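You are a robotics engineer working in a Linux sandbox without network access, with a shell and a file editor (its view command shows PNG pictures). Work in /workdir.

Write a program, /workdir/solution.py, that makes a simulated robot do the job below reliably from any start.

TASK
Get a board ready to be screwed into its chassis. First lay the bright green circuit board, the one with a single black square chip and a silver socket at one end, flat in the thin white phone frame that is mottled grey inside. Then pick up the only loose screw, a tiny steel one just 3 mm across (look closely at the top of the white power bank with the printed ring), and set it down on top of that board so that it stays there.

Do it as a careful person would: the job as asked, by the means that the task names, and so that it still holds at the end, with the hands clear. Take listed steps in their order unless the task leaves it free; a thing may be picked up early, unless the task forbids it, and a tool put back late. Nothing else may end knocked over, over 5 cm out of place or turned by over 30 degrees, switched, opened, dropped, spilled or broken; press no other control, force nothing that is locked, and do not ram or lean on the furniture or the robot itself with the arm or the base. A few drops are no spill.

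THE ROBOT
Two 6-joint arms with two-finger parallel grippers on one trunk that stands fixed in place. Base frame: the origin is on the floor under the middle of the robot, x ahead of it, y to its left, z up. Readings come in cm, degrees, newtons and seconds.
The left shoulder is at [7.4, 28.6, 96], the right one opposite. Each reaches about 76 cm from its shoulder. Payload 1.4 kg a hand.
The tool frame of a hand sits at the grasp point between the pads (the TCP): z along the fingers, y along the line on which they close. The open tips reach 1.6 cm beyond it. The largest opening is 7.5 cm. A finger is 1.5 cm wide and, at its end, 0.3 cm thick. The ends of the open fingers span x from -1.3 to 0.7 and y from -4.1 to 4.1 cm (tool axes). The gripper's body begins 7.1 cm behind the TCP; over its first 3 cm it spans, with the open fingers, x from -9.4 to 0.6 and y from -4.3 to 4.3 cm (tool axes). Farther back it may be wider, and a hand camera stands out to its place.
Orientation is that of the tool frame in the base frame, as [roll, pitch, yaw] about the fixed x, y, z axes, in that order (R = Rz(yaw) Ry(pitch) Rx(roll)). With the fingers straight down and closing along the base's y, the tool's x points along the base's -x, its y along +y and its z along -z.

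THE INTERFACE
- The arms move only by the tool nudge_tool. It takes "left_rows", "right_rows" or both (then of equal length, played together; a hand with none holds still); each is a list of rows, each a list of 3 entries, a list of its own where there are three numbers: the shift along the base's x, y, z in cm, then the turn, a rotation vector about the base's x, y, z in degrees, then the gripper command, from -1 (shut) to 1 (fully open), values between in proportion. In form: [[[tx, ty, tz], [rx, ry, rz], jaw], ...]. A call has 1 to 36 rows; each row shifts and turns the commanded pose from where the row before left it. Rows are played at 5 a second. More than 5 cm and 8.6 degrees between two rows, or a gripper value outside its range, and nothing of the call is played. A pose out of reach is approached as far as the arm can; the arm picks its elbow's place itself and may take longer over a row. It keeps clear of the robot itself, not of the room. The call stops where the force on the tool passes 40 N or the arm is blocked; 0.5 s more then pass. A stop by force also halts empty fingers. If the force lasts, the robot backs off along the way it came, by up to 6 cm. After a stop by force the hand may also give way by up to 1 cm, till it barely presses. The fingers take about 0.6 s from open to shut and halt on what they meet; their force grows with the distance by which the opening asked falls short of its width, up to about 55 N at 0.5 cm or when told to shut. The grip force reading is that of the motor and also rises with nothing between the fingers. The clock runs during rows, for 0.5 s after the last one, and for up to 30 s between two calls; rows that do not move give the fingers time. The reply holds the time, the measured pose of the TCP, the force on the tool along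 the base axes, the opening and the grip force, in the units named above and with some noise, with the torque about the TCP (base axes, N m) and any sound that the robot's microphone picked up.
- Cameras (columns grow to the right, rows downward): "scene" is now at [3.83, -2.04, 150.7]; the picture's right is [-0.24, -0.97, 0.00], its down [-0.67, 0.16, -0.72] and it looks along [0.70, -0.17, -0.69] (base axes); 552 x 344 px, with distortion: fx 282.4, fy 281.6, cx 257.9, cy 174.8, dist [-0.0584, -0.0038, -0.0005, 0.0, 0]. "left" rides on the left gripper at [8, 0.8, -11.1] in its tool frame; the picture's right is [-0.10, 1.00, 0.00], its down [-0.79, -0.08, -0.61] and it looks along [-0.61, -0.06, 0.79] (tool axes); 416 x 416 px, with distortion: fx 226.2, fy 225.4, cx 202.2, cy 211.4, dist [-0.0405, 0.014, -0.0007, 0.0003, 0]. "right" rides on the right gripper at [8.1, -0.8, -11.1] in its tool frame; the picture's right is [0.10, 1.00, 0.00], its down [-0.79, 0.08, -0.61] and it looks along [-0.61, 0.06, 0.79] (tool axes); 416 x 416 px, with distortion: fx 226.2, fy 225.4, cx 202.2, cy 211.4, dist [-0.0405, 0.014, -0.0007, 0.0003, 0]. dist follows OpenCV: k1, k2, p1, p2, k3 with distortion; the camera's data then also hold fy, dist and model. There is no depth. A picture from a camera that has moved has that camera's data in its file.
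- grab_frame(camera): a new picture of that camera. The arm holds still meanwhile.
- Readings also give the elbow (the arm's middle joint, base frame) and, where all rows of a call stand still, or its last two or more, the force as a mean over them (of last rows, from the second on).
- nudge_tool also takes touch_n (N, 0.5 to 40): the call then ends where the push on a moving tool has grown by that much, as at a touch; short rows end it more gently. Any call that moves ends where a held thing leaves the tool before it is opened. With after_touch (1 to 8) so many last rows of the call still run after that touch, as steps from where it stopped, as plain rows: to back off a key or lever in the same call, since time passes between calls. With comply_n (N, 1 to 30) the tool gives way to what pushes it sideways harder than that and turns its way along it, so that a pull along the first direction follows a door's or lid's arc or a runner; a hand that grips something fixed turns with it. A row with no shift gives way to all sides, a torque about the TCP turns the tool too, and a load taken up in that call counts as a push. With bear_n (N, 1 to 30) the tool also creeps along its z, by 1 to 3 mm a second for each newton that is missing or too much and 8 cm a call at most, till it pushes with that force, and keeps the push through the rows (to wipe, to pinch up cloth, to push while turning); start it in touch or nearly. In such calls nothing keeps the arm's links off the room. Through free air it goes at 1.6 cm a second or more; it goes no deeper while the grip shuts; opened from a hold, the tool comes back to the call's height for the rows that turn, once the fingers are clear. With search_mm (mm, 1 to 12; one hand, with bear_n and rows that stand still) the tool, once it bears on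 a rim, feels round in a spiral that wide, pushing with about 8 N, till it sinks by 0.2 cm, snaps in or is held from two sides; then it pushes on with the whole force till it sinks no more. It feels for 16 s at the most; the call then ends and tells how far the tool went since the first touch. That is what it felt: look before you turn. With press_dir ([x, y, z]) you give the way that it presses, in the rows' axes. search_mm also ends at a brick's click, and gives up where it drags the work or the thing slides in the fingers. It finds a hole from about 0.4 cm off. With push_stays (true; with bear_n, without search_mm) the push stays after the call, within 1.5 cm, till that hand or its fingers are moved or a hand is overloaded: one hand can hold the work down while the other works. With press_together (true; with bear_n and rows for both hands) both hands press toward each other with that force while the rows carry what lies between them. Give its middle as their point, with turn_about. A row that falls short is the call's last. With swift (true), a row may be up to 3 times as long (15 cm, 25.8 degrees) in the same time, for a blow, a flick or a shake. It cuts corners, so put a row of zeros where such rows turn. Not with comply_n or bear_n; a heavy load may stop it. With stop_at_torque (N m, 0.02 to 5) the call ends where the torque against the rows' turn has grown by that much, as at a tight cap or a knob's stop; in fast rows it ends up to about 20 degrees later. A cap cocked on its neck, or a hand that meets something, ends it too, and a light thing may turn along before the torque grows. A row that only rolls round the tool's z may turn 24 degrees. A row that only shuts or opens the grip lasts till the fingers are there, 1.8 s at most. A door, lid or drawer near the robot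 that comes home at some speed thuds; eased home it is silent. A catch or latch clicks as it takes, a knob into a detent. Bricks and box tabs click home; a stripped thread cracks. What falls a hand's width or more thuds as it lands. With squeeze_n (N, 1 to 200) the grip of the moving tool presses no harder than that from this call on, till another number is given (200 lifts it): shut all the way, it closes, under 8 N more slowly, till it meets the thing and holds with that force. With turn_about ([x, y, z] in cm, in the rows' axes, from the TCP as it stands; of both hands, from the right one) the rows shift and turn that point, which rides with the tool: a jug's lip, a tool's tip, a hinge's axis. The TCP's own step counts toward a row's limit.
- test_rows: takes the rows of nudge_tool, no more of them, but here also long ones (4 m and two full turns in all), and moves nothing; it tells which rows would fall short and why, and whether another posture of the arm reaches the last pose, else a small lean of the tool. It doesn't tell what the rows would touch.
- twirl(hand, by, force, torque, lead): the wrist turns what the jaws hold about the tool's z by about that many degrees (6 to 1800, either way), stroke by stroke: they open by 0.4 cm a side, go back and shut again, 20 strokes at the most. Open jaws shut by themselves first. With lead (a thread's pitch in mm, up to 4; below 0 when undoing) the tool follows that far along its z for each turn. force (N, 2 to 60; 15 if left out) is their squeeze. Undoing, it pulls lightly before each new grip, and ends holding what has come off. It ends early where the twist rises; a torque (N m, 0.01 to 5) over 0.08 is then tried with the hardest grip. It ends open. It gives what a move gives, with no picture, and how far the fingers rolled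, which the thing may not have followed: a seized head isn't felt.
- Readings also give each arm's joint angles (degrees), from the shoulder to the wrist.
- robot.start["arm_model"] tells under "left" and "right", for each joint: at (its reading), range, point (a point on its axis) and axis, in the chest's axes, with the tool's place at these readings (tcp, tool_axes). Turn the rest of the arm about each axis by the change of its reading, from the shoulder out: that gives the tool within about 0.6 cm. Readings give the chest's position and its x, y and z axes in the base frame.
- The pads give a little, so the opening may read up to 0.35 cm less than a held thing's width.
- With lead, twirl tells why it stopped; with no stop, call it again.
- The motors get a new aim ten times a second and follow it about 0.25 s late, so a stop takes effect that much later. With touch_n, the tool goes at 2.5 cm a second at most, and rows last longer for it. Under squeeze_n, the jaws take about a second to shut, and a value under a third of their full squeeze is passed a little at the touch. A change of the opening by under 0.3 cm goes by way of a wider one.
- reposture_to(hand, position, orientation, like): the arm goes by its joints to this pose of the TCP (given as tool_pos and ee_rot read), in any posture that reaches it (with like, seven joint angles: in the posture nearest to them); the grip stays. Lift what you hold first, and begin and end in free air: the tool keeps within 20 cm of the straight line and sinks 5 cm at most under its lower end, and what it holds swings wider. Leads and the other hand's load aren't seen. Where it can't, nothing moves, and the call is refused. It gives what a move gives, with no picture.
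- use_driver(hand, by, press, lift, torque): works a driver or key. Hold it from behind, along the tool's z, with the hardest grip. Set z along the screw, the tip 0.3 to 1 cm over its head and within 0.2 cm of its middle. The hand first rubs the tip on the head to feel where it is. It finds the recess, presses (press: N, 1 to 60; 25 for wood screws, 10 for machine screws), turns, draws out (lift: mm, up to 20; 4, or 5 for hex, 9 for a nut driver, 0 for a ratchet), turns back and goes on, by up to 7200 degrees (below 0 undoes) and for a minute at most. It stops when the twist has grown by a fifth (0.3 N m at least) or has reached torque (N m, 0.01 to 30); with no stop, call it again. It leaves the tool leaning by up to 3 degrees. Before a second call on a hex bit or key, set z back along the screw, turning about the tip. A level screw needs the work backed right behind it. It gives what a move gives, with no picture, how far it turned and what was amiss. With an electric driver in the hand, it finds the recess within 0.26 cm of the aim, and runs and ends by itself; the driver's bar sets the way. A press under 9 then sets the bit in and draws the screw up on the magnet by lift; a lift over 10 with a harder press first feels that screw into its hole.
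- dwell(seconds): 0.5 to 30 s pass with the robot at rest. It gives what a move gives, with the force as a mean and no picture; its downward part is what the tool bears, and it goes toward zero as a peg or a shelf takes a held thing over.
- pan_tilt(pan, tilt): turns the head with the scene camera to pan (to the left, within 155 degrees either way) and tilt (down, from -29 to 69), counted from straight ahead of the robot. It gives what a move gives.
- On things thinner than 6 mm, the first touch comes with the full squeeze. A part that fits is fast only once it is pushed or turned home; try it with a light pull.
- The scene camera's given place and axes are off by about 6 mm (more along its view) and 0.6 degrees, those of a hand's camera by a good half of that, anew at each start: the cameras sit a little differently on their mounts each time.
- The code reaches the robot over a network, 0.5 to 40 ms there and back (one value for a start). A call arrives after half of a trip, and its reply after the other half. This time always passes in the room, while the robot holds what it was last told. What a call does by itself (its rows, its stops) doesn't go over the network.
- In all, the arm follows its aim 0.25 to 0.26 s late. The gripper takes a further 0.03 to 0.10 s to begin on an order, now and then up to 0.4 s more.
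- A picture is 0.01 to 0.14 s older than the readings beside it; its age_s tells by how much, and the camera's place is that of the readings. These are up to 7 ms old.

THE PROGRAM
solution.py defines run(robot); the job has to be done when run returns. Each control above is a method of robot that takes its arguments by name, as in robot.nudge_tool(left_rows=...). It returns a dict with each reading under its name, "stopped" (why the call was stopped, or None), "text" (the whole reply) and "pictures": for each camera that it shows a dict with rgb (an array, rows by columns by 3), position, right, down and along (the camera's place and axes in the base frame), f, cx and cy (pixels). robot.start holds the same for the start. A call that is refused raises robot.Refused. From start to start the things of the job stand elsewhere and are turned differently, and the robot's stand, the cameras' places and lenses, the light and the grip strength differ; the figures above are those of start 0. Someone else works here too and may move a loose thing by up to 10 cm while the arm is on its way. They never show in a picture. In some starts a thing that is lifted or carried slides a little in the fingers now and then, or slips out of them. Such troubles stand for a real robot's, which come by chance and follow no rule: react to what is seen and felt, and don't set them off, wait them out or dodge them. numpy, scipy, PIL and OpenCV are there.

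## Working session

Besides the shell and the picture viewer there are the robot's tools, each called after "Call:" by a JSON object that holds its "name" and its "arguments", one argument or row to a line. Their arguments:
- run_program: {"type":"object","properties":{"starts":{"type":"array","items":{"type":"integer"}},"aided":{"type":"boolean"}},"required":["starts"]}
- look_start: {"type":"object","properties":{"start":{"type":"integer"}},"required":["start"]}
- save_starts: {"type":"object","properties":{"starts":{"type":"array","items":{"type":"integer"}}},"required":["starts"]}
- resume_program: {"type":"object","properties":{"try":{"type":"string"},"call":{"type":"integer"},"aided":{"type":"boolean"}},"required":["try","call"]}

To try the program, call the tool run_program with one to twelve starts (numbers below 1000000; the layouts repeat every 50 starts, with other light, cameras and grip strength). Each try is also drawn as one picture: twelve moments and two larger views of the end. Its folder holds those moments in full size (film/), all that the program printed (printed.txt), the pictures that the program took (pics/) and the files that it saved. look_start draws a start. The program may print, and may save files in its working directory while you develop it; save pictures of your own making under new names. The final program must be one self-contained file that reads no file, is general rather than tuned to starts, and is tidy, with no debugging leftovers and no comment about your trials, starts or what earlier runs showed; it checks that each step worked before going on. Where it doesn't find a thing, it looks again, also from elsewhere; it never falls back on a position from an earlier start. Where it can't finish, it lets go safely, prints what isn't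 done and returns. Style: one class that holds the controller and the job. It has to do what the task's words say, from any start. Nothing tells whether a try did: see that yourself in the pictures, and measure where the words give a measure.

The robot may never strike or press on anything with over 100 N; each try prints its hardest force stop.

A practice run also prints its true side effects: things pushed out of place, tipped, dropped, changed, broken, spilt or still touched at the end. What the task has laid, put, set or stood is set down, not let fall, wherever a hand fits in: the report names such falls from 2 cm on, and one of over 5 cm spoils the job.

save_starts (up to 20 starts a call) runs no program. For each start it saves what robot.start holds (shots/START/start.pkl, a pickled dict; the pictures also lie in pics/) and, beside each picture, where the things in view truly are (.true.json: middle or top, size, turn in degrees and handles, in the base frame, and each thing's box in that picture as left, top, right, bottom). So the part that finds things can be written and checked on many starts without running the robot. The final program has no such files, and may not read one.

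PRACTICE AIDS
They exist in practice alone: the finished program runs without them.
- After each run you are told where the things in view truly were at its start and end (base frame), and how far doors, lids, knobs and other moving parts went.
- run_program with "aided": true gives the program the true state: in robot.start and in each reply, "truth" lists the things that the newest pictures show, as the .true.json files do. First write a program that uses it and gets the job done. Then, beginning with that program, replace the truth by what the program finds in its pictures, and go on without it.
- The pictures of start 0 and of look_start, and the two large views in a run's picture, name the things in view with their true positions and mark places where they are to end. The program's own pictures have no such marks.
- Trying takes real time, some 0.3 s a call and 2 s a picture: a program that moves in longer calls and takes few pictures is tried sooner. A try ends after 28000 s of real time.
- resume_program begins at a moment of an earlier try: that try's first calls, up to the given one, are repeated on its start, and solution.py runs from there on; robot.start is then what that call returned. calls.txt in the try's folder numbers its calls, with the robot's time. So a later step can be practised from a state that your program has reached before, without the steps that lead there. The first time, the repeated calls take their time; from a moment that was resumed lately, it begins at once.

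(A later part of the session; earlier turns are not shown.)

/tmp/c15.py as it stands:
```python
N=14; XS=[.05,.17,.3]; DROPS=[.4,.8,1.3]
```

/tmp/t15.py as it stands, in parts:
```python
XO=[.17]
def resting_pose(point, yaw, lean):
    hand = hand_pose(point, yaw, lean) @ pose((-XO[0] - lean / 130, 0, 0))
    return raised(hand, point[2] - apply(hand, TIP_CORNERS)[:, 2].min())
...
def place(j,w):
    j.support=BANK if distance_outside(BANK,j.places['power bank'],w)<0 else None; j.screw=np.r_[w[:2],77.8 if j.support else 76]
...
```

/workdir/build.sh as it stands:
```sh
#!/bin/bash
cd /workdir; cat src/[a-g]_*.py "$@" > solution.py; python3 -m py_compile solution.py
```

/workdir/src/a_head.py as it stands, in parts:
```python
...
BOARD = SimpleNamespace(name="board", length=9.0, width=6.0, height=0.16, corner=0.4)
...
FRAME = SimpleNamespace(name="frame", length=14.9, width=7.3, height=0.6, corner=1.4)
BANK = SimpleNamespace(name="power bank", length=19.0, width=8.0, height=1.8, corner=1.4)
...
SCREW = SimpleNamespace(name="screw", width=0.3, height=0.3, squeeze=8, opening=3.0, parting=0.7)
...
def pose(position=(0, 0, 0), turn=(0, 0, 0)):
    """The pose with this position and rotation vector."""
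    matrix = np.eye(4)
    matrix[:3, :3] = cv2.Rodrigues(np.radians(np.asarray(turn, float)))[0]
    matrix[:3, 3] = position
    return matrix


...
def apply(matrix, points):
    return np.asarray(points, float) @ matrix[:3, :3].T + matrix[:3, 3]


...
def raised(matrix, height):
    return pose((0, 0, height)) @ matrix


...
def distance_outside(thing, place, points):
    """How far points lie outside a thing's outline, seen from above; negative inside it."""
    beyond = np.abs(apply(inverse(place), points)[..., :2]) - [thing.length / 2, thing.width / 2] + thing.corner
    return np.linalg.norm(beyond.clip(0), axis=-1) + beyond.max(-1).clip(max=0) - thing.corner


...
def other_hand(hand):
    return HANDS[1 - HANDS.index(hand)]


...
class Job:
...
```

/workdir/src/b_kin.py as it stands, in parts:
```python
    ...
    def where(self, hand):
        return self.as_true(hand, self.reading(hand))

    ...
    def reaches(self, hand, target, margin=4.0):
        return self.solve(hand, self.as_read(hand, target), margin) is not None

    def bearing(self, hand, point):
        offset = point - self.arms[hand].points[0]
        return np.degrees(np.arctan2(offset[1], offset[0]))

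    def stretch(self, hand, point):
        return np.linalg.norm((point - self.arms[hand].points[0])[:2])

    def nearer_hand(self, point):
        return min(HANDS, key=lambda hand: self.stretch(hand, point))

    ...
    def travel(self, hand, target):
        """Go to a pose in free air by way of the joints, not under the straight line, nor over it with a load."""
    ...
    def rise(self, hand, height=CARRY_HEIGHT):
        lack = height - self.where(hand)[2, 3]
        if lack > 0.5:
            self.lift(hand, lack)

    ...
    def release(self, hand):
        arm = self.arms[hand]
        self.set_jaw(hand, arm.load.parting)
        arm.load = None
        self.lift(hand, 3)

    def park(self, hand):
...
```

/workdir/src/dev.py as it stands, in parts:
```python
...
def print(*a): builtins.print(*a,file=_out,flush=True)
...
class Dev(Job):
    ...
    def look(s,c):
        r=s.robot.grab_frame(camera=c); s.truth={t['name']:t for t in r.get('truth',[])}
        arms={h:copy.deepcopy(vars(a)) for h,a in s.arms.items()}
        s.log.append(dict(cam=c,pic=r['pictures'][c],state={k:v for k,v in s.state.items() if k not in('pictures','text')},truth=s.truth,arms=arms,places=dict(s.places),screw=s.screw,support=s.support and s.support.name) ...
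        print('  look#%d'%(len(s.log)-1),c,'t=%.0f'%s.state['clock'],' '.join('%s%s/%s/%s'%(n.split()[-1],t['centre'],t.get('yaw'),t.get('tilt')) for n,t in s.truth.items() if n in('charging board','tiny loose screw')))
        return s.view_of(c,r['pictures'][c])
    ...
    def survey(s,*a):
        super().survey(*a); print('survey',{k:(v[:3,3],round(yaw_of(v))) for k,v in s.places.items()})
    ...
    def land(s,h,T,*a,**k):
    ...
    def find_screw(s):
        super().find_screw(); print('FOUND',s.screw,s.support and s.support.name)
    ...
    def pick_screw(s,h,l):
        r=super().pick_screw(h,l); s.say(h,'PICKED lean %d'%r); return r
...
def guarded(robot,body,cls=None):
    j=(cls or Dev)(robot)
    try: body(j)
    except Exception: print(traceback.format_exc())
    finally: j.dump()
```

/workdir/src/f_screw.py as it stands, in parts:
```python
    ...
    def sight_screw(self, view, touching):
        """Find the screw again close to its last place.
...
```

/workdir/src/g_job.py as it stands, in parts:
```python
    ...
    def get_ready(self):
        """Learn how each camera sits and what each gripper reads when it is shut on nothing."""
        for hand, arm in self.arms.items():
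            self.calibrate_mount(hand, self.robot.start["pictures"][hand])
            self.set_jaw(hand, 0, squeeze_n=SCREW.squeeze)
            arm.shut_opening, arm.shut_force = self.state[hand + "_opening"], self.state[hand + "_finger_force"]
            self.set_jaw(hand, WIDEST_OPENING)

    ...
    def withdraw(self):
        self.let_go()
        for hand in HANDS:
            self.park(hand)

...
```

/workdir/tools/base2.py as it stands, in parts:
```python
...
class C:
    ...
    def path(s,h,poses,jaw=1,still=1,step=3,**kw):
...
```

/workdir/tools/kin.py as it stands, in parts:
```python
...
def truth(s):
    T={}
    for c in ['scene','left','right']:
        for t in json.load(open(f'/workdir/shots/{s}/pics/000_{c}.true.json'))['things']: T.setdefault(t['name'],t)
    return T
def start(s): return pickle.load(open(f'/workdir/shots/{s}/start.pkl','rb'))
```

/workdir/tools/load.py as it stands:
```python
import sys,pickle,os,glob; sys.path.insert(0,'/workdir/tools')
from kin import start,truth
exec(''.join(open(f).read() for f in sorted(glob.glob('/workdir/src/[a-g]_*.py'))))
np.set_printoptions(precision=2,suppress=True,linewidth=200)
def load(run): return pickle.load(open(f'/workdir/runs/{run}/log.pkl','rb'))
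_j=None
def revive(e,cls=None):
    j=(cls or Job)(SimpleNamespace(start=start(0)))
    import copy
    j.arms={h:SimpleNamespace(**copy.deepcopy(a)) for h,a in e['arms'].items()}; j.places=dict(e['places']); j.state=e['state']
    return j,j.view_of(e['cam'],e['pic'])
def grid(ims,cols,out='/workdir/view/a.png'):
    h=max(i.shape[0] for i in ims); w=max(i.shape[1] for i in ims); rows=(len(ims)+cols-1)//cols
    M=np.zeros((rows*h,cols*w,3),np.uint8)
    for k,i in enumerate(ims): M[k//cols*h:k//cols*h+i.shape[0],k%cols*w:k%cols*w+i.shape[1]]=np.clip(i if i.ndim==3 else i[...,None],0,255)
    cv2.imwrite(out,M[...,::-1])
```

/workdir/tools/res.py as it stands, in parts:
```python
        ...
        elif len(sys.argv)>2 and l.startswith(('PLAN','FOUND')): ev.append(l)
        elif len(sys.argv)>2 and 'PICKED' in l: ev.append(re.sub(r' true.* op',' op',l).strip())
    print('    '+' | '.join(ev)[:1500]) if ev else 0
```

```bash
cd /workdir && python3 tools/res.py 043 v | cut -c1-420; grep -h CYCLE runs/044_*/out.txt | grep -v "was 0.0 .*tilt 0.0" | grep -v "was 0 .*tilt 0.0" | cut -c1-150 | head -70
```

```text
043_start200 board -0.3 -0.4 0.6 yaw 2 | screw 2.0 -1.2 0.0 tilt 0 at look 40/40 t=436
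    !: the right hand's target doesn't stay put. | FOUND [53.1  11.38 77.8 ] power bank | PLAN left power bank ((-14, 6, 0), 0) 3.2s | !: the fingers missed the screw. | FOUND [53.07 11.18 77.8 ] power bank | PLAN left power bank ((-14, 6, 0), 0) 3.3s | PICKED lean 14 l op 0.1 4.5  329.4 | FOUND [46.55 -2.4  76.  ] None | PLAN right board ((2.1, -1.2, 0.16), 42) 3.7s | PICKED lean 8 r op 0.0 55.1  396.0 | FOUND [ 70.
043_start205 board 0.3 -0.6 0.6 yaw -4 | screw 1.3 -5.1 -0.8 tilt 0 at look 29/34 t=323
    !: the right hand stopped: stopped in row 13 (right hand): the held thing left the tool; t | FOUND [48.06 16.48 77.8 ] power bank | PLAN left board ((2.1, -1.2, 0.16), 18) 2.1s | PICKED lean 8 l op 0.24 9.0  203.0 | !: the left hand stopped: stopped in row 15 (left hand): the held thing left the tool; the | FOUND [47.42  1.12 76.  ] None | PLAN right board ((2, 0, 0.16), 8) 1.6s | PICKED lean 12 r op 0.0 56.0  29
043_start207 board -0.0 0.1 0.6 yaw 0 | screw -16.6 -18.3 1.0 tilt 0 at look 16/30 t=310
    FOUND [53.05 16.85 77.8 ] power bank | PLAN left power bank ((-16, 6, 0), 0) 4.3s | !: the screw is no longer where it was. | FOUND [50.37  9.34 77.8 ] power bank | PLAN left power bank ((-16, 6, 0), 0) 3.6s | PICKED lean 12 l op 0.24 10.3  190.3 | FOUND [47.6  -1.42 76.  ] None | PLAN right board ((2.1, -1.2, 0.16), 42) 3.3s | PICKED lean 12 r op 0.0 56.5  273.3 | FOUND [ 66.71 -10.13  76.16] board
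043_start208 board 0.2 -0.1 0.6 yaw 0 | screw -0.5 1.5 0.0 tilt 116 at look 317/319 t=1621
    FOUND [47.96 11.47 77.8 ] power bank | PLAN left board ((-0.3, 1.4, 0.16), 14) 1.8s | PICKED lean 8 l op 0.23 9.6  149.6 | !: the screw is nowhere to be seen. | FOUND [50.73 14.63 77.8 ] power bank | PLAN left board ((2, 0, 0.16), 18) 2.2s | PICKED lean 8 l op 0.0 18.4  375.7 | FOUND [50.81 14.65 77.8 ] power bank | PLAN left board ((-0.3, 1.4, 0.16), 14) 1.9s | !: the fingers missed the screw. | FOUND [50.76 14.
043_start209 board -0.2 -0.2 0.6 yaw 1 | screw -0.2 -0.2 0.0 tilt 120 at look 19/19 t=221
    FOUND [48.06 21.68 77.8 ] power bank | PLAN left board ((0, 0, 0.16), 46) 6.7s | PICKED lean 10 l op 0.23 11.5  171.8 | FOUND [65.07 -0.16 76.16] board
043_start211 board 0.2 -0.5 0.6 yaw -1 | screw -30.4 -8.0 1.0 tilt 0 at look 11/19 t=186
    FOUND [43.05 17.   77.8 ] power bank | PLAN left board ((-0.3, -1.4, 0.16), 44) 4.3s | PICKED lean 8 l op 0.0 59.4  141.6 | FOUND [ 56.88 -10.55  76.16] board
043_start214 board -0.3 0.1 0.6 yaw 0 | screw -18.7 -5.2 1.0 tilt 0 at look 18/26 t=234
    !: the right hand stopped: stopped in row 20 (right hand): the held thing left the tool; t | FOUND [42.92 15.9  77.8 ] power bank | PLAN left board ((2.1, -1.2, 0.16), 14) 1.7s | PICKED lean 8 l op 0.28 7.3  189.4 | FOUND [46.96 -3.58 76.16] board
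043_start215 board 0.2 -0.1 0.6 yaw 0 | screw 2.5 -1.8 0.0 tilt 116 at look 25/25 t=250
    FOUND [48.14 12.12 77.8 ] power bank | PLAN left power bank ((-14, 6, 0), 0) 1.8s | !: the screw is no longer where it was. | FOUND [46.46  5.4  77.8 ] power bank | PLAN right board ((2.1, -1.2, 0.16), 24) 1.7s | PICKED lean 18 r op 0.25 9.6  215.8 | FOUND [ 60.86 -13.55  76.16] board
043_start216 board 0.2 -0.2 0.6 yaw 1 | screw 2.4 1.0 0.0 tilt 0 at look 19/19 t=186
    FOUND [43.12 17.01 77.8 ] power bank | PLAN left board ((2.1, 1.2, 0.16), 22) 2.2s | PICKED lean 8 l op 0.0 49.9  142.8 | FOUND [44.02 -9.74 76.16] board
043_start217 board -0.2 -0.3 0.6 yaw -1 | screw -20.7 16.0 1.0 tilt 0 at look 10/18 t=202
    FOUND [48.08 21.98 77.8 ] power bank | PLAN left board ((0, 0, 0.16), 30) 4.0s | PICKED lean 8 l op 0.26 10.4  156.1 | FOUND [57.07 -2.53 76.16] board
043_start218 board -0.0 0.1 0.6 yaw 0 | screw 7.8 -25.6 1.0 tilt 0 at look 18/26 t=246
    !: the right hand stopped: stopped in row 4 (right hand): the held thing left the tool; th | FOUND [48.05 12.07 77.8 ] power bank | PLAN left board ((2.1, -1.2, 0.16), 36) 2.7s | PICKED lean 8 l op 0.0 54.0  200.9 | FOUND [ 52.   -12.77  76.16] board
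043_start219 board -0.1 0.5 0.6 yaw 1 | screw 10.7 20.3 -0.8 tilt 0 at look 47/52 t=465
    !: the right hand stopped: stopped in row 16 (right hand): the held thing left the tool; t | FOUND [48.03 11.99 77.8 ] power bank | PLAN left power bank ((-14, 6, 0), 0) 2.0s | PICKED lean 8 l op 0.04 13.6  203.5 | FOUND [42.46 -4.24 76.  ] None | PLAN right board ((0, 0, 0.16), 36) 2.2s | PICKED lean 8 r op 0.0 27.5  292.5 | FOUND [42.42 -3.42 76.  ] None | PLAN right board ((-0.3, 1.4, 0.16), 32) 2.4s | PICKED 
CYCLE l bank was 0  FAIL no_longer_where_it_was -> tilt 0 off 10.1
CYCLE l bank was 0 L8 x 0.21 y -0.11 dz 0.05 grip 0.07/5 #11 held None drop 1.23 -> tilt 0 off 0.9
CYCLE l wood was 0 L8 x 0.14 y 0.05 dz 0.03 grip 0.11/3 #20 held 6 drop 0.81 -> tilt 0 off 0.3
CYCLE l wood was 0 L8 x 0.21 y 0.02 dz 0.03 grip 0.00/59 #27 held 11 drop 0.32 -> tilt 0 off 0.3
CYCLE l wood was 0 L8 x 0.54 y 0.11 dz -0.02 grip 0.26/10 #33 held 4 drop 0.94 -> tilt 0 off 0.1
CYCLE l wood was 0 L8 x 0.38 y 0.09 dz -0.01 grip 0.23/19 #39 held 3 drop 0.93 -> tilt 0 off 0.1
CYCLE l wood was 0 L8 x 0.27 y 0.03 dz 0.06 grip 0.00/58 #48 held 8 drop 0.31 -> tilt 0 off 0.2
CYCLE l wood was 0  FAIL ng_away_from_the_screw -> tilt 0 off 0.1
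CYCLE l wood was 0 L8 x 0.34 y -0.02 dz 0.20 grip 0.01/40 FAIL ngers_missed_the_screw -> tilt 0 off 0.6
CYCLE l wood was 0 L8 x 0.22 y -0.02 dz 0.02 grip 0.26/10 #77 held 4 drop 0.39 -> tilt 0 off 0.2
CYCLE l wood was 0 L8 x 0.56 y 0.05 dz 0.04 grip 0.26/10 #89 held 4 drop 0.52 -> tilt 0 off 0.2
CYCLE l wood was 0 L8 x 0.29 y -0.18 dz -0.02 grip 0.27/6 #98 held 4 drop 0.37 -> tilt 90 off 0.6
CYCLE l wood was 90  FAIL ng_away_from_the_screw -> tilt 90 off 0.1
CYCLE l wood was 90 L8 x 0.28 y -0.03 dz 0.00 grip 0.23/20 #120 held 86 drop 0.65 -> tilt 116 off 0.1
CYCLE l bank was 0 L8 x 0.20 y -0.06 dz 0.23 grip 0.00/39 FAIL ngers_missed_the_screw -> tilt 0 off 0.5
CYCLE l bank was 0 L8 x 0.41 y 0.01 dz 0.28 grip 0.00/39 FAIL ngers_missed_the_screw -> tilt 0 off 0.0
CYCLE l bank was 0 L8 x 0.41 y 0.09 dz 0.01 grip 0.08/6 #19 held None drop 0.92 -> tilt 0 off 1.1
CYCLE l wood was 0 L8 x 0.39 y -0.03 dz 0.03 grip 0.04/7 #29 held None drop 0.37 -> tilt 115 off 0.5
CYCLE l wood was 115 L8 x 0.20 y -0.15 dz 0.00 grip 0.25/11 #35 held None drop 0.54 -> tilt 115 off 0.4
CYCLE l wood was 115  FAIL e_down_where_it_should -> tilt 115 off 0.0
CYCLE l wood was 115 L8 x 0.50 y -0.14 dz 0.00 grip 0.25/10 #50 held None drop 0.65 -> tilt 115 off 0.3
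CYCLE l wood was 115 L8 x 0.28 y -0.24 dz -0.00 grip 0.22/18 #56 held None drop 0.72 -> tilt 115 off 0.3
CYCLE l wood was 115  FAIL ng_away_from_the_screw -> tilt 115 off 2.0
CYCLE l wood was 115 L8 x 0.39 y -0.14 dz -0.00 grip 0.02/0 FAIL ngers_missed_the_screw -> tilt 90 off 1.5
CYCLE l wood was 90  FAIL e_down_where_it_should -> tilt 90 off 0.0
CYCLE l wood was 90  FAIL e_down_where_it_should -> tilt 90 off 0.0
CYCLE l wood was 90  FAIL ng_away_from_the_screw -> tilt 115 off 1.5
CYCLE l wood was 115 L8 x 0.50 y -0.22 dz -0.00 grip 0.24/11 #118 held None drop 0.66 -> tilt 116 off 0.3
CYCLE l bank was 0  FAIL no_longer_where_it_was -> tilt 0 off 8.4
CYCLE l bank was 0 L8 x 0.33 y -0.04 dz 0.00 grip 0.27/11 #11 held None drop 0.36 -> tilt 0 off 0.2
CYCLE l wood was 0 L8 x 0.28 y -0.13 dz 0.01 grip 0.23/21 #19 held None drop 0.77 -> tilt 0 off 0.1
CYCLE l wood was 0 L8 x 0.57 y -0.17 dz 0.02 grip 0.27/11 #25 held None drop 0.94 -> tilt 0 off 0.9
CYCLE l wood was 0 L8 x 0.31 y -0.03 dz 0.05 grip 0.08/4 #31 held None drop 0.88 -> tilt 0 off 0.8
CYCLE l wood was 0 L8 x 0.48 y -0.02 dz 0.00 grip 0.23/12 #36 held None drop 0.88 -> tilt 0 off 0.5
CYCLE l wood was 0 L8 x 0.35 y -0.06 dz 0.29 grip 0.00/31 FAIL ngers_missed_the_screw -> tilt 115 off 0.5
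CYCLE l wood was 115 L8 x 0.56 y 0.03 dz 0.00 grip 0.23/10 #47 held None drop 0.37 -> tilt 116 off 0.4
CYCLE l wood was 116 L8 x 0.35 y -0.21 dz 0.01 grip 0.23/10 #53 held None drop 0.33 -> tilt 0 off 0.3
CYCLE l wood was 0 L8 x 0.16 y -0.00 dz 0.05 grip 0.00/34 #59 held None drop 0.22 -> tilt 0 off 0.3
CYCLE l wood was 0 L8 x 0.44 y -0.24 dz 0.03 grip 0.27/10 #64 held None drop 0.26 -> tilt 0 off 0.4
CYCLE l wood was 0 L8 x 0.36 y -0.11 dz 0.06 grip 0.00/49 #73 held None drop 0.23 -> tilt 0 off 0.3
CYCLE l wood was 0  FAIL ng_away_from_the_screw -> tilt 0 off 0.9
CYCLE l wood was 0 L8 x 0.07 y 0.06 dz 0.07 grip 0.23/20 #88 held None drop 0.17 -> tilt 0 off 0.2
CYCLE l bank was 0  FAIL no_longer_where_it_was -> tilt 0 off 7.9
CYCLE l bank was 0 L18 x 0.25 y 0.08 dz -0.00 grip 0.23/9 #13 held None drop 0.48 -> tilt None off 19.8
CYCLE l bank was None  FAIL no_longer_where_it_was LOST
CYCLE l bank was 0 L8 x 0.26 y 0.03 dz 0.03 grip 0.10/5 #7 held None drop 0.98 -> tilt 0 off 0.2
CYCLE l wood was 0 L8 x 0.03 y -0.05 dz 0.00 grip 0.06/8 #13 held None drop 1.08 -> tilt 0 off 0.1
CYCLE l wood was 0 L8 x 0.28 y 0.01 dz 0.02 grip 0.00/49 #19 held None drop 0.76 -> tilt 0 off 1.0
CYCLE l wood was 0 L8 x 0.40 y -0.09 dz -0.00 grip 0.24/12 #25 held None drop 0.48 -> tilt 0 off 1.2
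CYCLE l wood was 0 L8 x 0.33 y -0.23 dz 0.29 grip 0.20/0 FAIL ngers_missed_the_screw -> tilt 0 off 0.1
CYCLE l wood was 0 L8 x 0.16 y -0.16 dz -0.00 grip 0.24/12 #36 held None drop 0.63 -> tilt 0 off 0.1
CYCLE l wood was 0 L8 x 0.02 y -0.19 dz 0.00 grip 0.00/50 #42 held None drop 0.28 -> tilt 0 off 0.9
CYCLE l wood was 0 L8 x 0.12 y -0.20 dz 0.00 grip 0.07/6 #48 held None drop 0.37 -> tilt 0 off 0.8
CYCLE l wood was 0 L8 x 0.19 y -0.22 dz 0.00 grip 0.24/12 #54 held None drop 0.45 -> tilt 115 off 0.6
CYCLE l wood was 115 L8 x 0.09 y -0.21 dz 0.00 grip 0.23/11 #60 held None drop 0.55 -> tilt 116 off 0.9
CYCLE l wood was 116 L8 x 0.40 y -0.22 dz -0.00 grip 0.25/11 #66 held None drop 0.35 -> tilt 116 off 1.1
CYCLE l wood was 116 L8 x 0.19 y -0.05 dz -0.01 grip 0.24/10 #77 held None drop 0.36 -> tilt 116 off 1.1
CYCLE l wood was 116 L8 x 0.33 y -0.24 dz 0.02 grip 0.25/10 #85 held None drop 0.25 -> tilt 93 off 1.2
CYCLE l wood was 93  FAIL ng_away_from_the_screw -> tilt 116 off 1.7
CYCLE l bank was 0 L8 x 0.46 y -0.03 dz 0.01 grip 0.24/10 #7 held None drop 0.37 LOST
CYCLE l bank was 0  FAIL no_longer_where_it_was -> tilt 0 off 7.6
CYCLE l bank was 0 L8 x 0.22 y -0.10 dz 0.04 grip 0.00/50 #11 held None drop 0.91 -> tilt 0 off 1.3
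CYCLE l wood was 0 L8 x 0.15 y 0.03 dz 0.02 grip 0.00/53 #19 held None drop 0.65 -> tilt 0 off 0.3
CYCLE l wood was 0 L8 x 0.05 y -0.03 dz 0.01 grip 0.27/6 #25 held None drop 0.69 -> tilt 0 off 0.4
CYCLE l wood was 0 L8 x 0.22 y 0.17 dz 0.01 grip 0.00/53 #32 held None drop 0.96 -> tilt 0 off 0.2
CYCLE l wood was 0 L8 x 0.18 y 0.14 dz 0.02 grip 0.00/53 #38 held None drop 0.78 -> tilt 0 off 0.4
CYCLE l wood was 0 L8 x 0.30 y 0.01 dz -0.00 grip 0.27/8 #47 held None drop 0.34 -> tilt 0 off 0.2
CYCLE l wood was 0 L8 x 0.21 y 0.19 dz 0.00 grip 0.00/53 #53 held None drop 0.46 -> tilt 115 off 0.9
CYCLE l wood was 115 L8 x 0.16 y 0.11 dz -0.01 grip 0.25/10 #61 held None drop 0.85 -> tilt 115 off 0.3
CYCLE l wood was 115 L8 x 0.44 y 0.17 dz 0.00 grip 0.24/12 #67 held None drop 0.35 -> tilt 115 off 0.0
```

```bash
cd /workdir && cat > /tmp/k1.py <<'E'
import sys; sys.path.insert(0,'/workdir/tools')
from load import *
j=Job(SimpleNamespace(start=start(0)))
print(j.arms['left'].range.T, j.arms['left'].points[0])
for turn in (0,45,90,135,180):
  print('turn',turn)
  for r in (28,34,40,46,52,58,64):
    P=np.array([7.4+r*.8,28.6-r*.6,76.]); b=j.bearing('left',P)
    ok=[l for l in range(-40,72,2) if j.reaches('left',resting_pose(P,b+turn,l),3)]
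    print('  r',r,(ok[0],ok[-1]) if ok else None,end=';')
  print()
L=load('043_start209')
for e in L[-1:]: print(e['truth']['tiny loose screw'])
L=load('044_start11')
print([e['truth']['tiny loose screw'] for e in L if 'tiny loose screw' in e['truth']][0])
E
python3 /tmp/k1.py; grep -E "PICKED|PLAN|FOUND" runs/031_start0/out.txt runs/027_start9/out.txt runs/040_start19/out.txt runs/033_start29/out.txt | sed 's/ true.* op/ op/' | cut -c6-110
```

```text
[[-148.  -88.    2.  -88.    2. -118.]
 [ 173.  118.  175.   88.  178.  118.]] [ 6.02 30.   91.9 ]
turn 0
  r 28 (-36, 54);  r 34 (-24, 62);  r 40 (-14, 68);  r 46 (0, 70);  r 52 (14, 70);  r 58 (26, 70);  r 64 (40, 70);
turn 45
  r 28 (-40, 70);  r 34 (-34, 70);  r 40 (-20, 70);  r 46 (-4, 70);  r 52 (14, 70);  r 58 (34, 70);  r 64 (56, 70);
turn 90
  r 28 (-40, 46);  r 34 (-40, 50);  r 40 (-40, 52);  r 46 (-40, 56);  r 52 None;  r 58 None;  r 64 None;
turn 135
  r 28 (-40, -30);  r 34 None;  r 40 None;  r 46 None;  r 52 None;  r 58 None;  r 64 None;
turn 180
  r 28 None;  r 34 None;  r 40 None;  r 46 None;  r 52 None;  r 58 None;  r 64 None;
{'name': 'tiny loose screw', 'centre': [64.9, -0.3, 76.9], 'size': [0.3, 0.3, 0.3], 'yaw': -1.0, 'tilt': 120, 'foot_top_z': [76.7, 77.1]}
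{'name': 'tiny loose screw', 'centre': [42.9, 16.9, 77.9], 'size': [0.3, 0.3, 0.3], 'yaw': -90.0, 'tilt': 0, 'foot_top_z': [77.8, 78.1]}
031_start0/out.txt:FOUND [53.06 11.28 77.8 ] power bank
031_start0/out.txt:PLAN left power bank ((-14, 6, 0), 0) 2.2s
031_start0/out.txt:    PICKED lean 14 l op 0.25 8.1  168.6
031_start0/out.txt:FOUND [47.9  -3.12 76.  ] None
031_start0/out.txt:PLAN right board ((2, 0, 0.16), 36) 2.0s
031_start0/out.txt:    PICKED lean 8 r op 0.25 6.0  234.7
031_start0/out.txt:FOUND [ 67.88 -16.01  76.16] board
027_start9/out.txt:FOUND [48.05 21.61 77.8 ] ([47.9, 21.9, 77.9], 0)
027_start9/out.txt:FOUND [49.34 20.67 77.8 ] ([49.1, 21.1, 77.9], 0)
027_start9/out.txt:FOUND [47.82 21.84 77.8 ] ([47.6, 22.3, 77.9], 0)
027_start9/out.txt:FOUND [49.48 19.71 77.8 ] ([49.3, 20.1, 77.9], 0)
027_start9/out.txt:FOUND [48.6  22.85 77.8 ] ([48.4, 23.3, 77.9], 0)
027_start9/out.txt:FOUND [49.14 20.58 77.8 ] ([48.8, 21.0, 77.9], 0)
027_start9/out.txt:FOUND [49.56 19.07 77.8 ] ([49.2, 19.4, 77.9], 0)
027_start9/out.txt:FOUND [49.39 22.18 77.8 ] ([49.2, 22.6, 77.9], 0)
027_start9/out.txt:FOUND [49.68 19.59 77.8 ] ([49.4, 20.1, 77.9], 115)
027_start9/out.txt:FOUND [50.18 19.4  77.8 ] ([49.8, 19.8, 77.9], 0)
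027_start9/out.txt:FOUND [48.56 23.04 77.8 ] ([48.4, 23.5, 77.9], 0)
027_start9/out.txt:FOUND [48.26 19.96 77.8 ] ([48.0, 20.2, 77.9], 0)
027_start9/out.txt:    j.travel(h,resting_pose(c+[5,0,3],0,34)); S=j.sight_screw(j.look(h)); print('FOUND
027_start9/out.txt:    j.travel(h,resting_pose(c+[5,0,3],0,34)); S=j.sight_screw(j.look(h)); print('FOUND
040_start19/out.txt:FOUND [48.   11.94 77.8 ] power bank
040_start19/out.txt:FOUND [50.37 17.22 77.8 ] power bank
040_start19/out.txt:    PICKED lean 16 l op 0.25 9.6  67.6
040_start19/out.txt:    PICKED lean 20 l op 0.09 4.8  125.9
040_start19/out.txt:    PICKED lean 16 l op 0.07 7.8  199.8
040_start19/out.txt:    PICKED lean 16 l op 0.0 55.8  260.1
040_start19/out.txt:FOUND [49.   11.38 77.8 ] power bank
040_start19/out.txt:    PICKED lean 16 l op 0.09 4.5  382.4
040_start19/out.txt:    PICKED lean 16 l op 0.07 7.8  468.2
040_start19/out.txt:    PICKED lean 20 l op 0.0 56.1  535.2
040_start19/out.txt:    PICKED lean 16 l op 0.09 4.8  600.3
040_start19/out.txt:    PICKED lean 16 l op 0.07 8.8  711.6
040_start19/out.txt:    PICKED lean 20 l op 0.0 55.3  775.2
033_start29/out.txt:FOUND [52.99 11.51 77.8 ] power bank
033_start29/out.txt:PLAN left power bank ((-14, 6, 0), 0) 1.8s
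033_start29/out.txt:    PICKED lean 16 l op 0.0 43.4  177.7
033_start29/out.txt:FOUND [53.59 10.92 77.8 ] power bank
033_start29/out.txt:PLAN left power bank ((-14, 6, 0), 0) 2.0s
033_start29/out.txt:FOUND [54.14 10.75 77.8 ] power bank
033_start29/out.txt:PLAN left power bank ((-14, 6, 0), 0) 2.5s
033_start29/out.txt:    PICKED lean 18 l op 0.0 56.3  344.9
033_start29/out.txt:FOUND [47.23 -4.03 76.  ] None
033_start29/out.txt:PLAN right board ((2, 0, 0.16), 32) 2.1s
033_start29/out.txt:    PICKED lean 8 r op 0.23 9.4  415.2
```

```bash
cd /workdir && cp -r src src_old7 && cat > /tmp/t16.py <<'E'
N=14
def closeup(j,h):
    j.tilt=j.tpos=None
    for k in range(2):
        y=j.bearing(h,j.screw); P=apply(pose(j.screw,(0,0,y)),(8.6-1.5*k,0,0)); P[2]=j.screw[2]+1.0
        for t,z in ((FRAME,77.6),(BANK,78.8)):
            if min(distance_outside(t,j.places[t.name],s*P+(1-s)*j.screw) for s in (1,.7,.4))<3: P[2]=max(P[2],z)
        for lean in range(38-6*k,48,3):
            T=resting_pose(P,y,lean)
            if j.reaches(h,T): break
        j.travel(h,raised(T,2.5)); j.travel(h,T); j.look(h); j.close=len(j.log)-1; j.rise(h,80)
        if j.tilt is not None: return
def pick(j,hand,lean,turn):
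    st=SimpleNamespace(cost=0,yaw=j.bearing(hand,j.screw)+turn,lean=lean)
    while not j.reaches(hand,resting_pose(j.screw,st.yaw,st.lean),3) and st.lean<40: st.lean+=2
    j.stance=lambda *a:st
    try: j.pick_screw(hand,0)
    finally: del j.stance
    return st
def body(j):
    j.get_ready(); j.survey(); rng=np.random.default_rng(int(j.places['board'][0,3]*100))
    j.find_screw(); j.bare_view=SimpleNamespace(name='left'); bad=0; j.tilt=0; j.close=-1
    bx=j.places['power bank'][0,3]
    G=np.array([(x,y,76.) for x in np.arange(bx-7,bx+2,1.5) for y in range(-44,4,2)])
    gap=np.min([distance_outside(t,j.places[t.name],G+[d,0,0]) for t in (BANK,FRAME,BOARD) for d in (0,4)],0)
    for n in range(N):
      h='left' if j.support or j.screw[1]>-3 else 'right'; a=j.arms[h]
      score=np.minimum(gap,7)-.5*np.array([max(0,j.stretch(h,g)-46) for g in G])-.05*np.array([j.stretch('right',g) for g in G]); home=G[score.argmax()]
      XO[0]=.17; j.note=''; was=j.tilt; R=['CYCLE',h[0],'bank' if j.support else 'wood','was',j.tilt,'c#%d'%j.close]; S=j.screw.copy()
      try:
        try:
            if was: XO[0]=rng.choice([.17,.35]); st=pick(j,h,rng.choice([-2,4,14]),rng.choice([-25,0,25]))
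            else: st=pick(j,h,8,0)
        except RuntimeError as e:
            R+=[j.note,'FAIL',str(e)[-22:].replace(' ','_')]; a.load=None; j.rise(h,80); w2=S
        else:
            R+=[j.note,'#%d'%len(j.log)]; j.tilt=None; j.look(h); R+=['held',j.tilt]
            try:
                y=j.bearing(h,home)
                if was:
                    L=rng.choice([30,46,46]); T=resting_pose(home,y,L); j.travel(h,raised(T,3.2)); j.look(h); R+=['put',L,j.tilt]; j.land(h,T,(2.5,2.5),1.6)
                elif n==0:
                    T=resting_pose(home,y,12); j.travel(h,raised(T,3.2)); j.land(h,T,(2.5,2.5),1.6)
                else:
                    T=resting_pose(home,y,52); j.travel(h,raised(T,3.5)); j.travel(h,raised(T,2.2)); R+=['toss']
            except RuntimeError as e: R.append('SLIP' if 'left the' in str(e) else 'ERR '+str(e))
            w2=j.where(h)[:3,3]; a.load=SCREW; j.release(h); place(j,w2); j.rise(h,80)
        try:
            j.tpos=None; j.travel(h,resting_pose(j.screw+[2,0,4],j.bearing(h,j.screw),14)); v=j.look(h)
            if j.tpos is not None and np.linalg.norm((j.tpos-w2)[:2])>2.5: place(j,j.tpos)
            j.sight_screw(v,False)
        except RuntimeError:
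            try:
                j.find_screw(); h=j.nearer_hand(j.screw); j.park(other_hand(h))
            except RuntimeError: print(*R,'LOST'); break
        closeup(j,h)
        print(*R,'-> tilt',j.tilt,'c#%d'%j.close,'off %.1f'%np.linalg.norm((j.screw-w2)[:2]))
      except RuntimeError as e:
        print(*R,'TROUBLE',e); bad+=1
        if bad>2: break
        a.load=None; j.rise(h); j.find_screw(); h=j.nearer_hand(j.screw); j.park(other_hand(h)); closeup(j,h)
    j.withdraw()
def run(robot): guarded(robot,body,Dev3)
E
./build.sh src/dev.py /tmp/c15.py /tmp/t16.py; for s in 1 2 3 4 5 7 8 9 10 11 12 13 14 16 17 18 19; do python3 - <<E
import sys; sys.path.insert(0,'/workdir/tools')
from kin import truth
try:
    t=truth($s); t=t if isinstance(t,dict) else {x['name']:x for x in t}
    print($s,[(n.split()[-1],x['centre'][:2]) for n,x in t.items() if n in('charging board','white phone frame') or 'bank' in n])
except Exception as e: print($s,e)
E
done
```

```text
1 [('board', [37.3, -7.1]), ('frame', [53.7, -0.2]), ('button', [45.4, 11.9]), ('bank', [42.9, 20.0])]
2 [('board', [43.8, -22.4]), ('frame', [56.0, -8.0]), ('button', [55.4, 6.9]), ('bank', [52.9, 15.0])]
3 [('board', [49.6, -23.9]), ('frame', [55.8, -5.2]), ('button', [50.4, 6.9]), ('bank', [47.9, 15.0])]
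4 [('board', [53.5, -16.9]), ('frame', [62.5, -3.6]), ('bank', [52.9, 15.0]), ('button', [55.4, 6.9])]
5 [('board', [49.2, -19.9]), ('frame', [56.6, -4.7]), ('bank', [47.9, 15.0]), ('button', [50.4, 6.9])]
7 [('board', [58.9, -24.5]), ('frame', [67.5, -8.5]), ('bank', [52.9, 15.0]), ('button', [55.4, 6.9])]
8 [('board', [40.8, -30.0]), ('frame', [43.8, -10.6]), ('bank', [47.9, 10.0]), ('button', [50.4, 1.9])]
9 [('board', [41.1, -3.6]), ('frame', [65.4, 0.0]), ('bank', [47.9, 20.0])]
10 [('board', [42.5, -17.8]), ('frame', [69.4, -8.6]), ('bank', [52.9, 15.0]), ('button', [55.4, 6.9])]
11 [('board', [36.4, -16.1]), ('frame', [57.6, -11.0]), ('button', [45.4, 6.9]), ('bank', [42.9, 15.0])]
12 [('board', [52.3, -21.3]), ('frame', [68.0, -17.9]), ('bank', [52.9, 10.0]), ('button', [55.4, 1.9])]
13 [('board', [48.6, -29.5]), ('frame', [66.5, -6.5]), ('button', [50.4, 6.9]), ('bank', [47.9, 15.0])]
14 [('board', [35.0, -4.8]), ('frame', [48.0, -2.0]), ('bank', [42.9, 15.0]), ('button', [45.4, 6.9])]
16 [('board', [48.8, -27.4]), ('frame', [50.9, -15.2]), ('button', [45.4, 6.9]), ('bank', [42.9, 15.0])]
17 [('board', [44.1, -17.0]), ('frame', [57.1, -2.7]), ('button', [50.4, 11.9]), ('bank', [47.9, 20.0])]
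18 [('board', [44.6, -25.3]), ('frame', [58.4, -10.8]), ('bank', [47.9, 10.0]), ('button', [50.4, 1.9])]
19 [('board', [39.3, -29.7]), ('frame', [62.9, -11.8]), ('bank', [47.9, 10.0]), ('button', [50.4, 1.9])]
```

Call:
{"name": "run_program", "arguments": {
  "starts": [13,19,18,3],
  "aided": true
}}

```text
start 13: the program crashed; ended at 0 s after 0 calls; force stops 0; side effects: none; picture: runs/045_start13/film.png
truly, at the start (base frame, cm): charging board middle [48.6, -29.5, 76.3], turned -152.0 degrees; white phone frame middle [66.5, -6.5, 76.3], turned 87.0 degrees; power bank button middle [50.4, 6.9, 77.9], slid to -0.0 (shut 0.0, open 0.2); wireless power bank middle [47.9, 15.0, 76.9], turned 0.0 degrees; red opened phone middle [68.5, 7.0, 76.4], turned -90.0 degrees
truly, at the end (base frame, cm): charging board middle [48.6, -29.5, 76.3], turned -152.0 degrees; white phone frame middle [66.5, -6.5, 76.3], turned 87.0 degrees; power bank button middle [50.4, 6.9, 77.9], slid to -0.0 (shut 0.0, open 0.2); wireless power bank middle [47.9, 15.0, 76.9], turned 0.0 degrees; red opened phone middle [68.5, 7.0, 76.4], turned -90.0 degrees
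truly, parts that move: power bank button slides from 0 (shut) to 2 (open) mm: -0 at the start, -0 to -0 on the way, -0 at the end
Traceback (most recent call last):
  File "solution.py", line 1312, in run
    def run(robot): guarded(robot,body,Dev3)
                                       ^^^^
NameError: name 'Dev3' is not defined. Did you mean: 'Dev'?

start 19: the program crashed; ended at 0 s after 0 calls; force stops 0; side effects: none; picture: runs/045_start19/film.png
truly, at the start (base frame, cm): charging board middle [39.3, -29.7, 76.3], turned 34.0 degrees; white phone frame middle [62.9, -11.8, 76.3], turned -86.0 degrees; wireless power bank middle [47.9, 10.0, 76.9], turned 0.0 degrees; power bank button middle [50.4, 1.9, 77.9], slid to -0.0 (shut 0.0, open 0.2); red opened phone middle [68.5, 2.0, 76.4], turned -90.0 degrees
truly, at the end (base frame, cm): charging board middle [39.3, -29.7, 76.3], turned 34.0 degrees; white phone frame middle [62.9, -11.8, 76.3], turned -86.0 degrees; wireless power bank middle [47.9, 10.0, 76.9], turned 0.0 degrees; power bank button middle [50.4, 1.9, 77.9], slid to -0.0 (shut 0.0, open 0.2); red opened phone middle [68.5, 2.0, 76.4], turned -90.0 degrees
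truly, parts that move: power bank button slides from 0 (shut) to 2 (open) mm: -0 at the start, -0 to -0 on the way, -0 at the end
Traceback (most recent call last):
  File "solution.py", line 1312, in run
    def run(robot): guarded(robot,body,Dev3)
                                       ^^^^
NameError: name 'Dev3' is not defined. Did you mean: 'Dev'?

start 18: the program crashed; ended at 0 s after 0 calls; force stops 0; side effects: none; picture: runs/045_start18/film.png
truly, at the start (base frame, cm): charging board middle [44.6, -25.3, 76.3], turned -117.0 degrees; white phone frame middle [58.4, -10.8, 76.3], turned -4.0 degrees; wireless power bank middle [47.9, 10.0, 76.9], turned 0.0 degrees; power bank button middle [50.4, 1.9, 77.9], slid to -0.0 (shut 0.0, open 0.2); red opened phone middle [68.5, 2.0, 76.4], turned -90.0 degrees
truly, at the end (base frame, cm): charging board middle [44.6, -25.3, 76.3], turned -117.0 degrees; white phone frame middle [58.4, -10.8, 76.3], turned -4.0 degrees; wireless power bank middle [47.9, 10.0, 76.9], turned 0.0 degrees; power bank button middle [50.4, 1.9, 77.9], slid to -0.0 (shut 0.0, open 0.2); red opened phone middle [68.5, 2.0, 76.4], turned -90.0 degrees
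truly, parts that move: power bank button slides from 0 (shut) to 2 (open) mm: -0 at the start, -0 to -0 on the way, -0 at the end
Traceback (most recent call last):
  File "solution.py", line 1312, in run
    def run(robot): guarded(robot,body,Dev3)
                                       ^^^^
NameError: name 'Dev3' is not defined. Did you mean: 'Dev'?

start 3: the program crashed; ended at 0 s after 0 calls; force stops 0; side effects: none; picture: runs/045_start3/film.png
truly, at the start (base frame, cm): charging board middle [49.6, -23.9, 76.3], turned 64.0 degrees; white phone frame middle [55.8, -5.2, 76.3], turned 153.0 degrees; power bank button middle [50.4, 6.9, 77.9], slid to -0.0 (shut 0.0, open 0.2); wireless power bank middle [47.9, 15.0, 76.9], turned 0.0 degrees; red opened phone middle [68.5, 7.0, 76.4], turned -90.0 degrees
truly, at the end (base frame, cm): charging board middle [49.6, -23.9, 76.3], turned 64.0 degrees; white phone frame middle [55.8, -5.2, 76.3], turned 153.0 degrees; power bank button middle [50.4, 6.9, 77.9], slid to -0.0 (shut 0.0, open 0.2); wireless power bank middle [47.9, 15.0, 76.9], turned 0.0 degrees; red opened phone middle [68.5, 7.0, 76.4], turned -90.0 degrees
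truly, parts that move: power bank button slides from 0 (shut) to 2 (open) mm: -0 at the start, -0 to -0 on the way, -0 at the end
Traceback (most recent call last):
  File "solution.py", line 1312, in run
    def run(robot): guarded(robot,body,Dev3)
                                       ^^^^
NameError: name 'Dev3' is not defined. Did you mean: 'Dev'?
```

```bash
cd /workdir && python3 - <<'E'
s=open('/tmp/t15.py').read(); open('/tmp/c16.py','w').write(open('/tmp/c15.py').read()+s[:s.index('def body')])
E
cat /tmp/c15.py | head -20; ./build.sh src/dev.py /tmp/c16.py /tmp/t16.py; python3 -m pyflakes solution.py 2>&1 | head; cd /tmp && python3 -c "
import runpy; g=runpy.run_path('/workdir/solution.py'); print('Dev3' in g, 'place' in g, 'XO' in g)"
```

```text
N=14; XS=[.05,.17,.3]; DROPS=[.4,.8,1.3]
python3.13: No module named pyflakes
True True True
```

Call:
{"name": "run_program", "arguments": {
  "starts": [13,19,18,3],
  "aided": true
}}

```text
start 13: the program ran to its end; ended at 520 s after 269 calls; force stops 0; side effects: loose screw tipped; picture: runs/046_start13/film.png
truly, at the start (base frame, cm): charging board middle [48.6, -29.5, 76.3], turned -152.0 degrees; white phone frame middle [66.5, -6.5, 76.3], turned 87.0 degrees; power bank button middle [50.4, 6.9, 77.9], slid to -0.0 (shut 0.0, open 0.2); wireless power bank middle [47.9, 15.0, 76.9], turned 0.0 degrees; red opened phone middle [68.5, 7.0, 76.4], turned -90.0 degrees
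truly, at the end (base frame, cm): charging board middle [48.6, -29.5, 76.3], turned -152.0 degrees; white phone frame middle [66.5, -6.5, 76.3], turned 87.0 degrees; wireless power bank middle [47.9, 15.0, 76.9], turned 0.0 degrees; power bank button middle [50.4, 6.9, 77.9], slid to -0.0 (shut 0.0, open 0.2)
truly, parts that move: power bank button slides from 0 (shut) to 2 (open) mm: -0 at the start, -0 to -0 on the way, -0 at the end; hot plate power button slides from 0 (shut) to 2 (open) mm: -0 at the start, -0 to -0 on the way, -0 at the end; hot plate dial turns from -50 (shut) to 50 (open) degrees: -50 at the start, -50 to -50 on the way, -50 at the end; charger lid turns from 0 (shut) to 105 (open) degrees: -0 at the start, -0 to -0 on the way, -0 at the end; charger power button slides from 0 (shut) to 2 (open) mm: -0 at the start, -0 to -0 on the way, -0 at the end; alcohol spray bottle trigger turns from 0 (shut) to 20 (open) degrees: -0 at the start, -0 to -0 on the way, -0 at the end; right mat lid turns from 0 (shut) to 142 (open) degrees: -0 at the start, -0 to -0 on the way, -0 at the end

start 19: the program ran to its end; ended at 912 s after 590 calls; force stops 1, the hardest at 40 N; side effects: none; picture: runs/046_start19/film.png
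truly, at the start (base frame, cm): charging board middle [39.3, -29.7, 76.3], turned 34.0 degrees; white phone frame middle [62.9, -11.8, 76.3], turned -86.0 degrees; wireless power bank middle [47.9, 10.0, 76.9], turned 0.0 degrees; power bank button middle [50.4, 1.9, 77.9], slid to -0.0 (shut 0.0, open 0.2); red opened phone middle [68.5, 2.0, 76.4], turned -90.0 degrees
truly, at the end (base frame, cm): charging board middle [39.3, -29.7, 76.3], turned 34.0 degrees; white phone frame middle [62.9, -11.8, 76.3], turned -86.0 degrees; tiny loose screw middle [41.2, -43.2, 76.1], turned -157.0 degrees; wireless power bank middle [47.9, 10.0, 76.9], turned 0.0 degrees
truly, parts that move: power bank button slides from 0 (shut) to 2 (open) mm: -0 at the start, -0 to -0 on the way, -0 at the end; hot plate dial turns from -50 (shut) to 50 (open) degrees: -50 at the start, -50 to -50 on the way, -50 at the end; hot plate power button slides from 0 (shut) to 2 (open) mm: -0 at the start, -0 to -0 on the way, -0 at the end; charger lid turns from 0 (shut) to 105 (open) degrees: -0 at the start, -0 to -0 on the way, -0 at the end; charger power button slides from 0 (shut) to 2 (open) mm: -0 at the start, -0 to -0 on the way, -0 at the end; soldering iron power button slides from 0 (shut) to 2 (open) mm: -0 at the start, -0 to -0 on the way, -0 at the end

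start 18: the program ran to its end; ended at 787 s after 400 calls; force stops 0; side effects: loose screw tipped; loose screw on the floor; picture: runs/046_start18/film.png
truly, at the start (base frame, cm): charging board middle [44.6, -25.3, 76.3], turned -117.0 degrees; white phone frame middle [58.4, -10.8, 76.3], turned -4.0 degrees; wireless power bank middle [47.9, 10.0, 76.9], turned 0.0 degrees; power bank button middle [50.4, 1.9, 77.9], slid to -0.0 (shut 0.0, open 0.2); red opened phone middle [68.5, 2.0, 76.4], turned -90.0 degrees
truly, at the end (base frame, cm): charging board middle [44.6, -25.3, 76.3], turned -117.0 degrees; white phone frame middle [61.3, -19.8, 76.3], turned 2.0 degrees; wireless power bank middle [47.9, 10.0, 76.9], turned 0.0 degrees; power bank button middle [50.4, 1.9, 77.9], slid to -0.0 (shut 0.0, open 0.2); red opened phone middle [68.5, 2.0, 76.4], turned -90.0 degrees; yellow tester screwdriver middle [80.8, 42.1, 76.9], turned 40.0 degrees
truly, parts that move: power bank button slides from 0 (shut) to 2 (open) mm: -0 at the start, -0 to -0 on the way, -0 at the end; hot plate dial turns from -50 (shut) to 50 (open) degrees: -50 at the start, -50 to -50 on the way, -50 at the end; hot plate power button slides from 0 (shut) to 2 (open) mm: -0 at the start, -0 to -0 on the way, -0 at the end; charger lid turns from 0 (shut) to 105 (open) degrees: -0 at the start, -0 to -0 on the way, -0 at the end; charger power button slides from 0 (shut) to 2 (open) mm: -0 at the start, -0 to -0 on the way, -0 at the end; alcohol spray bottle trigger turns from 0 (shut) to 20 (open) degrees: -0 at the start, -0 to -0 on the way, -0 at the end; right mat lid turns from 0 (shut) to 142 (open) degrees: -0 at the start, -0 to -0 on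 the way, -0 at the end; middle mat lid turns from 0 (shut) to 142 (open) degrees: -0 at the start, -0 to -0 on the way, -0 at the end

start 3: the program ran to its end; ended at 816 s after 551 calls; force stops 0; side effects: loose screw tipped; picture: runs/046_start3/film.png
truly, at the start (base frame, cm): charging board middle [49.6, -23.9, 76.3], turned 64.0 degrees; white phone frame middle [55.8, -5.2, 76.3], turned 153.0 degrees; power bank button middle [50.4, 6.9, 77.9], slid to -0.0 (shut 0.0, open 0.2); wireless power bank middle [47.9, 15.0, 76.9], turned 0.0 degrees; red opened phone middle [68.5, 7.0, 76.4], turned -90.0 degrees
truly, at the end (base frame, cm): charging board middle [49.6, -23.9, 76.3], turned 64.0 degrees; white phone frame middle [55.8, -5.2, 76.3], turned 153.0 degrees; tiny loose screw middle [40.9, 1.6, 76.1], turned 160.0 degrees; wireless power bank middle [47.9, 15.0, 76.9], turned 0.0 degrees; power bank button middle [50.4, 6.9, 77.9], slid to -0.0 (shut 0.0, open 0.2)
truly, parts that move: power bank button slides from 0 (shut) to 2 (open) mm: -0 at the start, -0 to -0 on the way, -0 at the end; hot plate power button slides from 0 (shut) to 2 (open) mm: -0 at the start, -0 to -0 on the way, -0 at the end; hot plate dial turns from -50 (shut) to 50 (open) degrees: -50 at the start, -50 to -50 on the way, -50 at the end; charger lid turns from 0 (shut) to 105 (open) degrees: -0 at the start, -0 to -0 on the way, -0 at the end
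```

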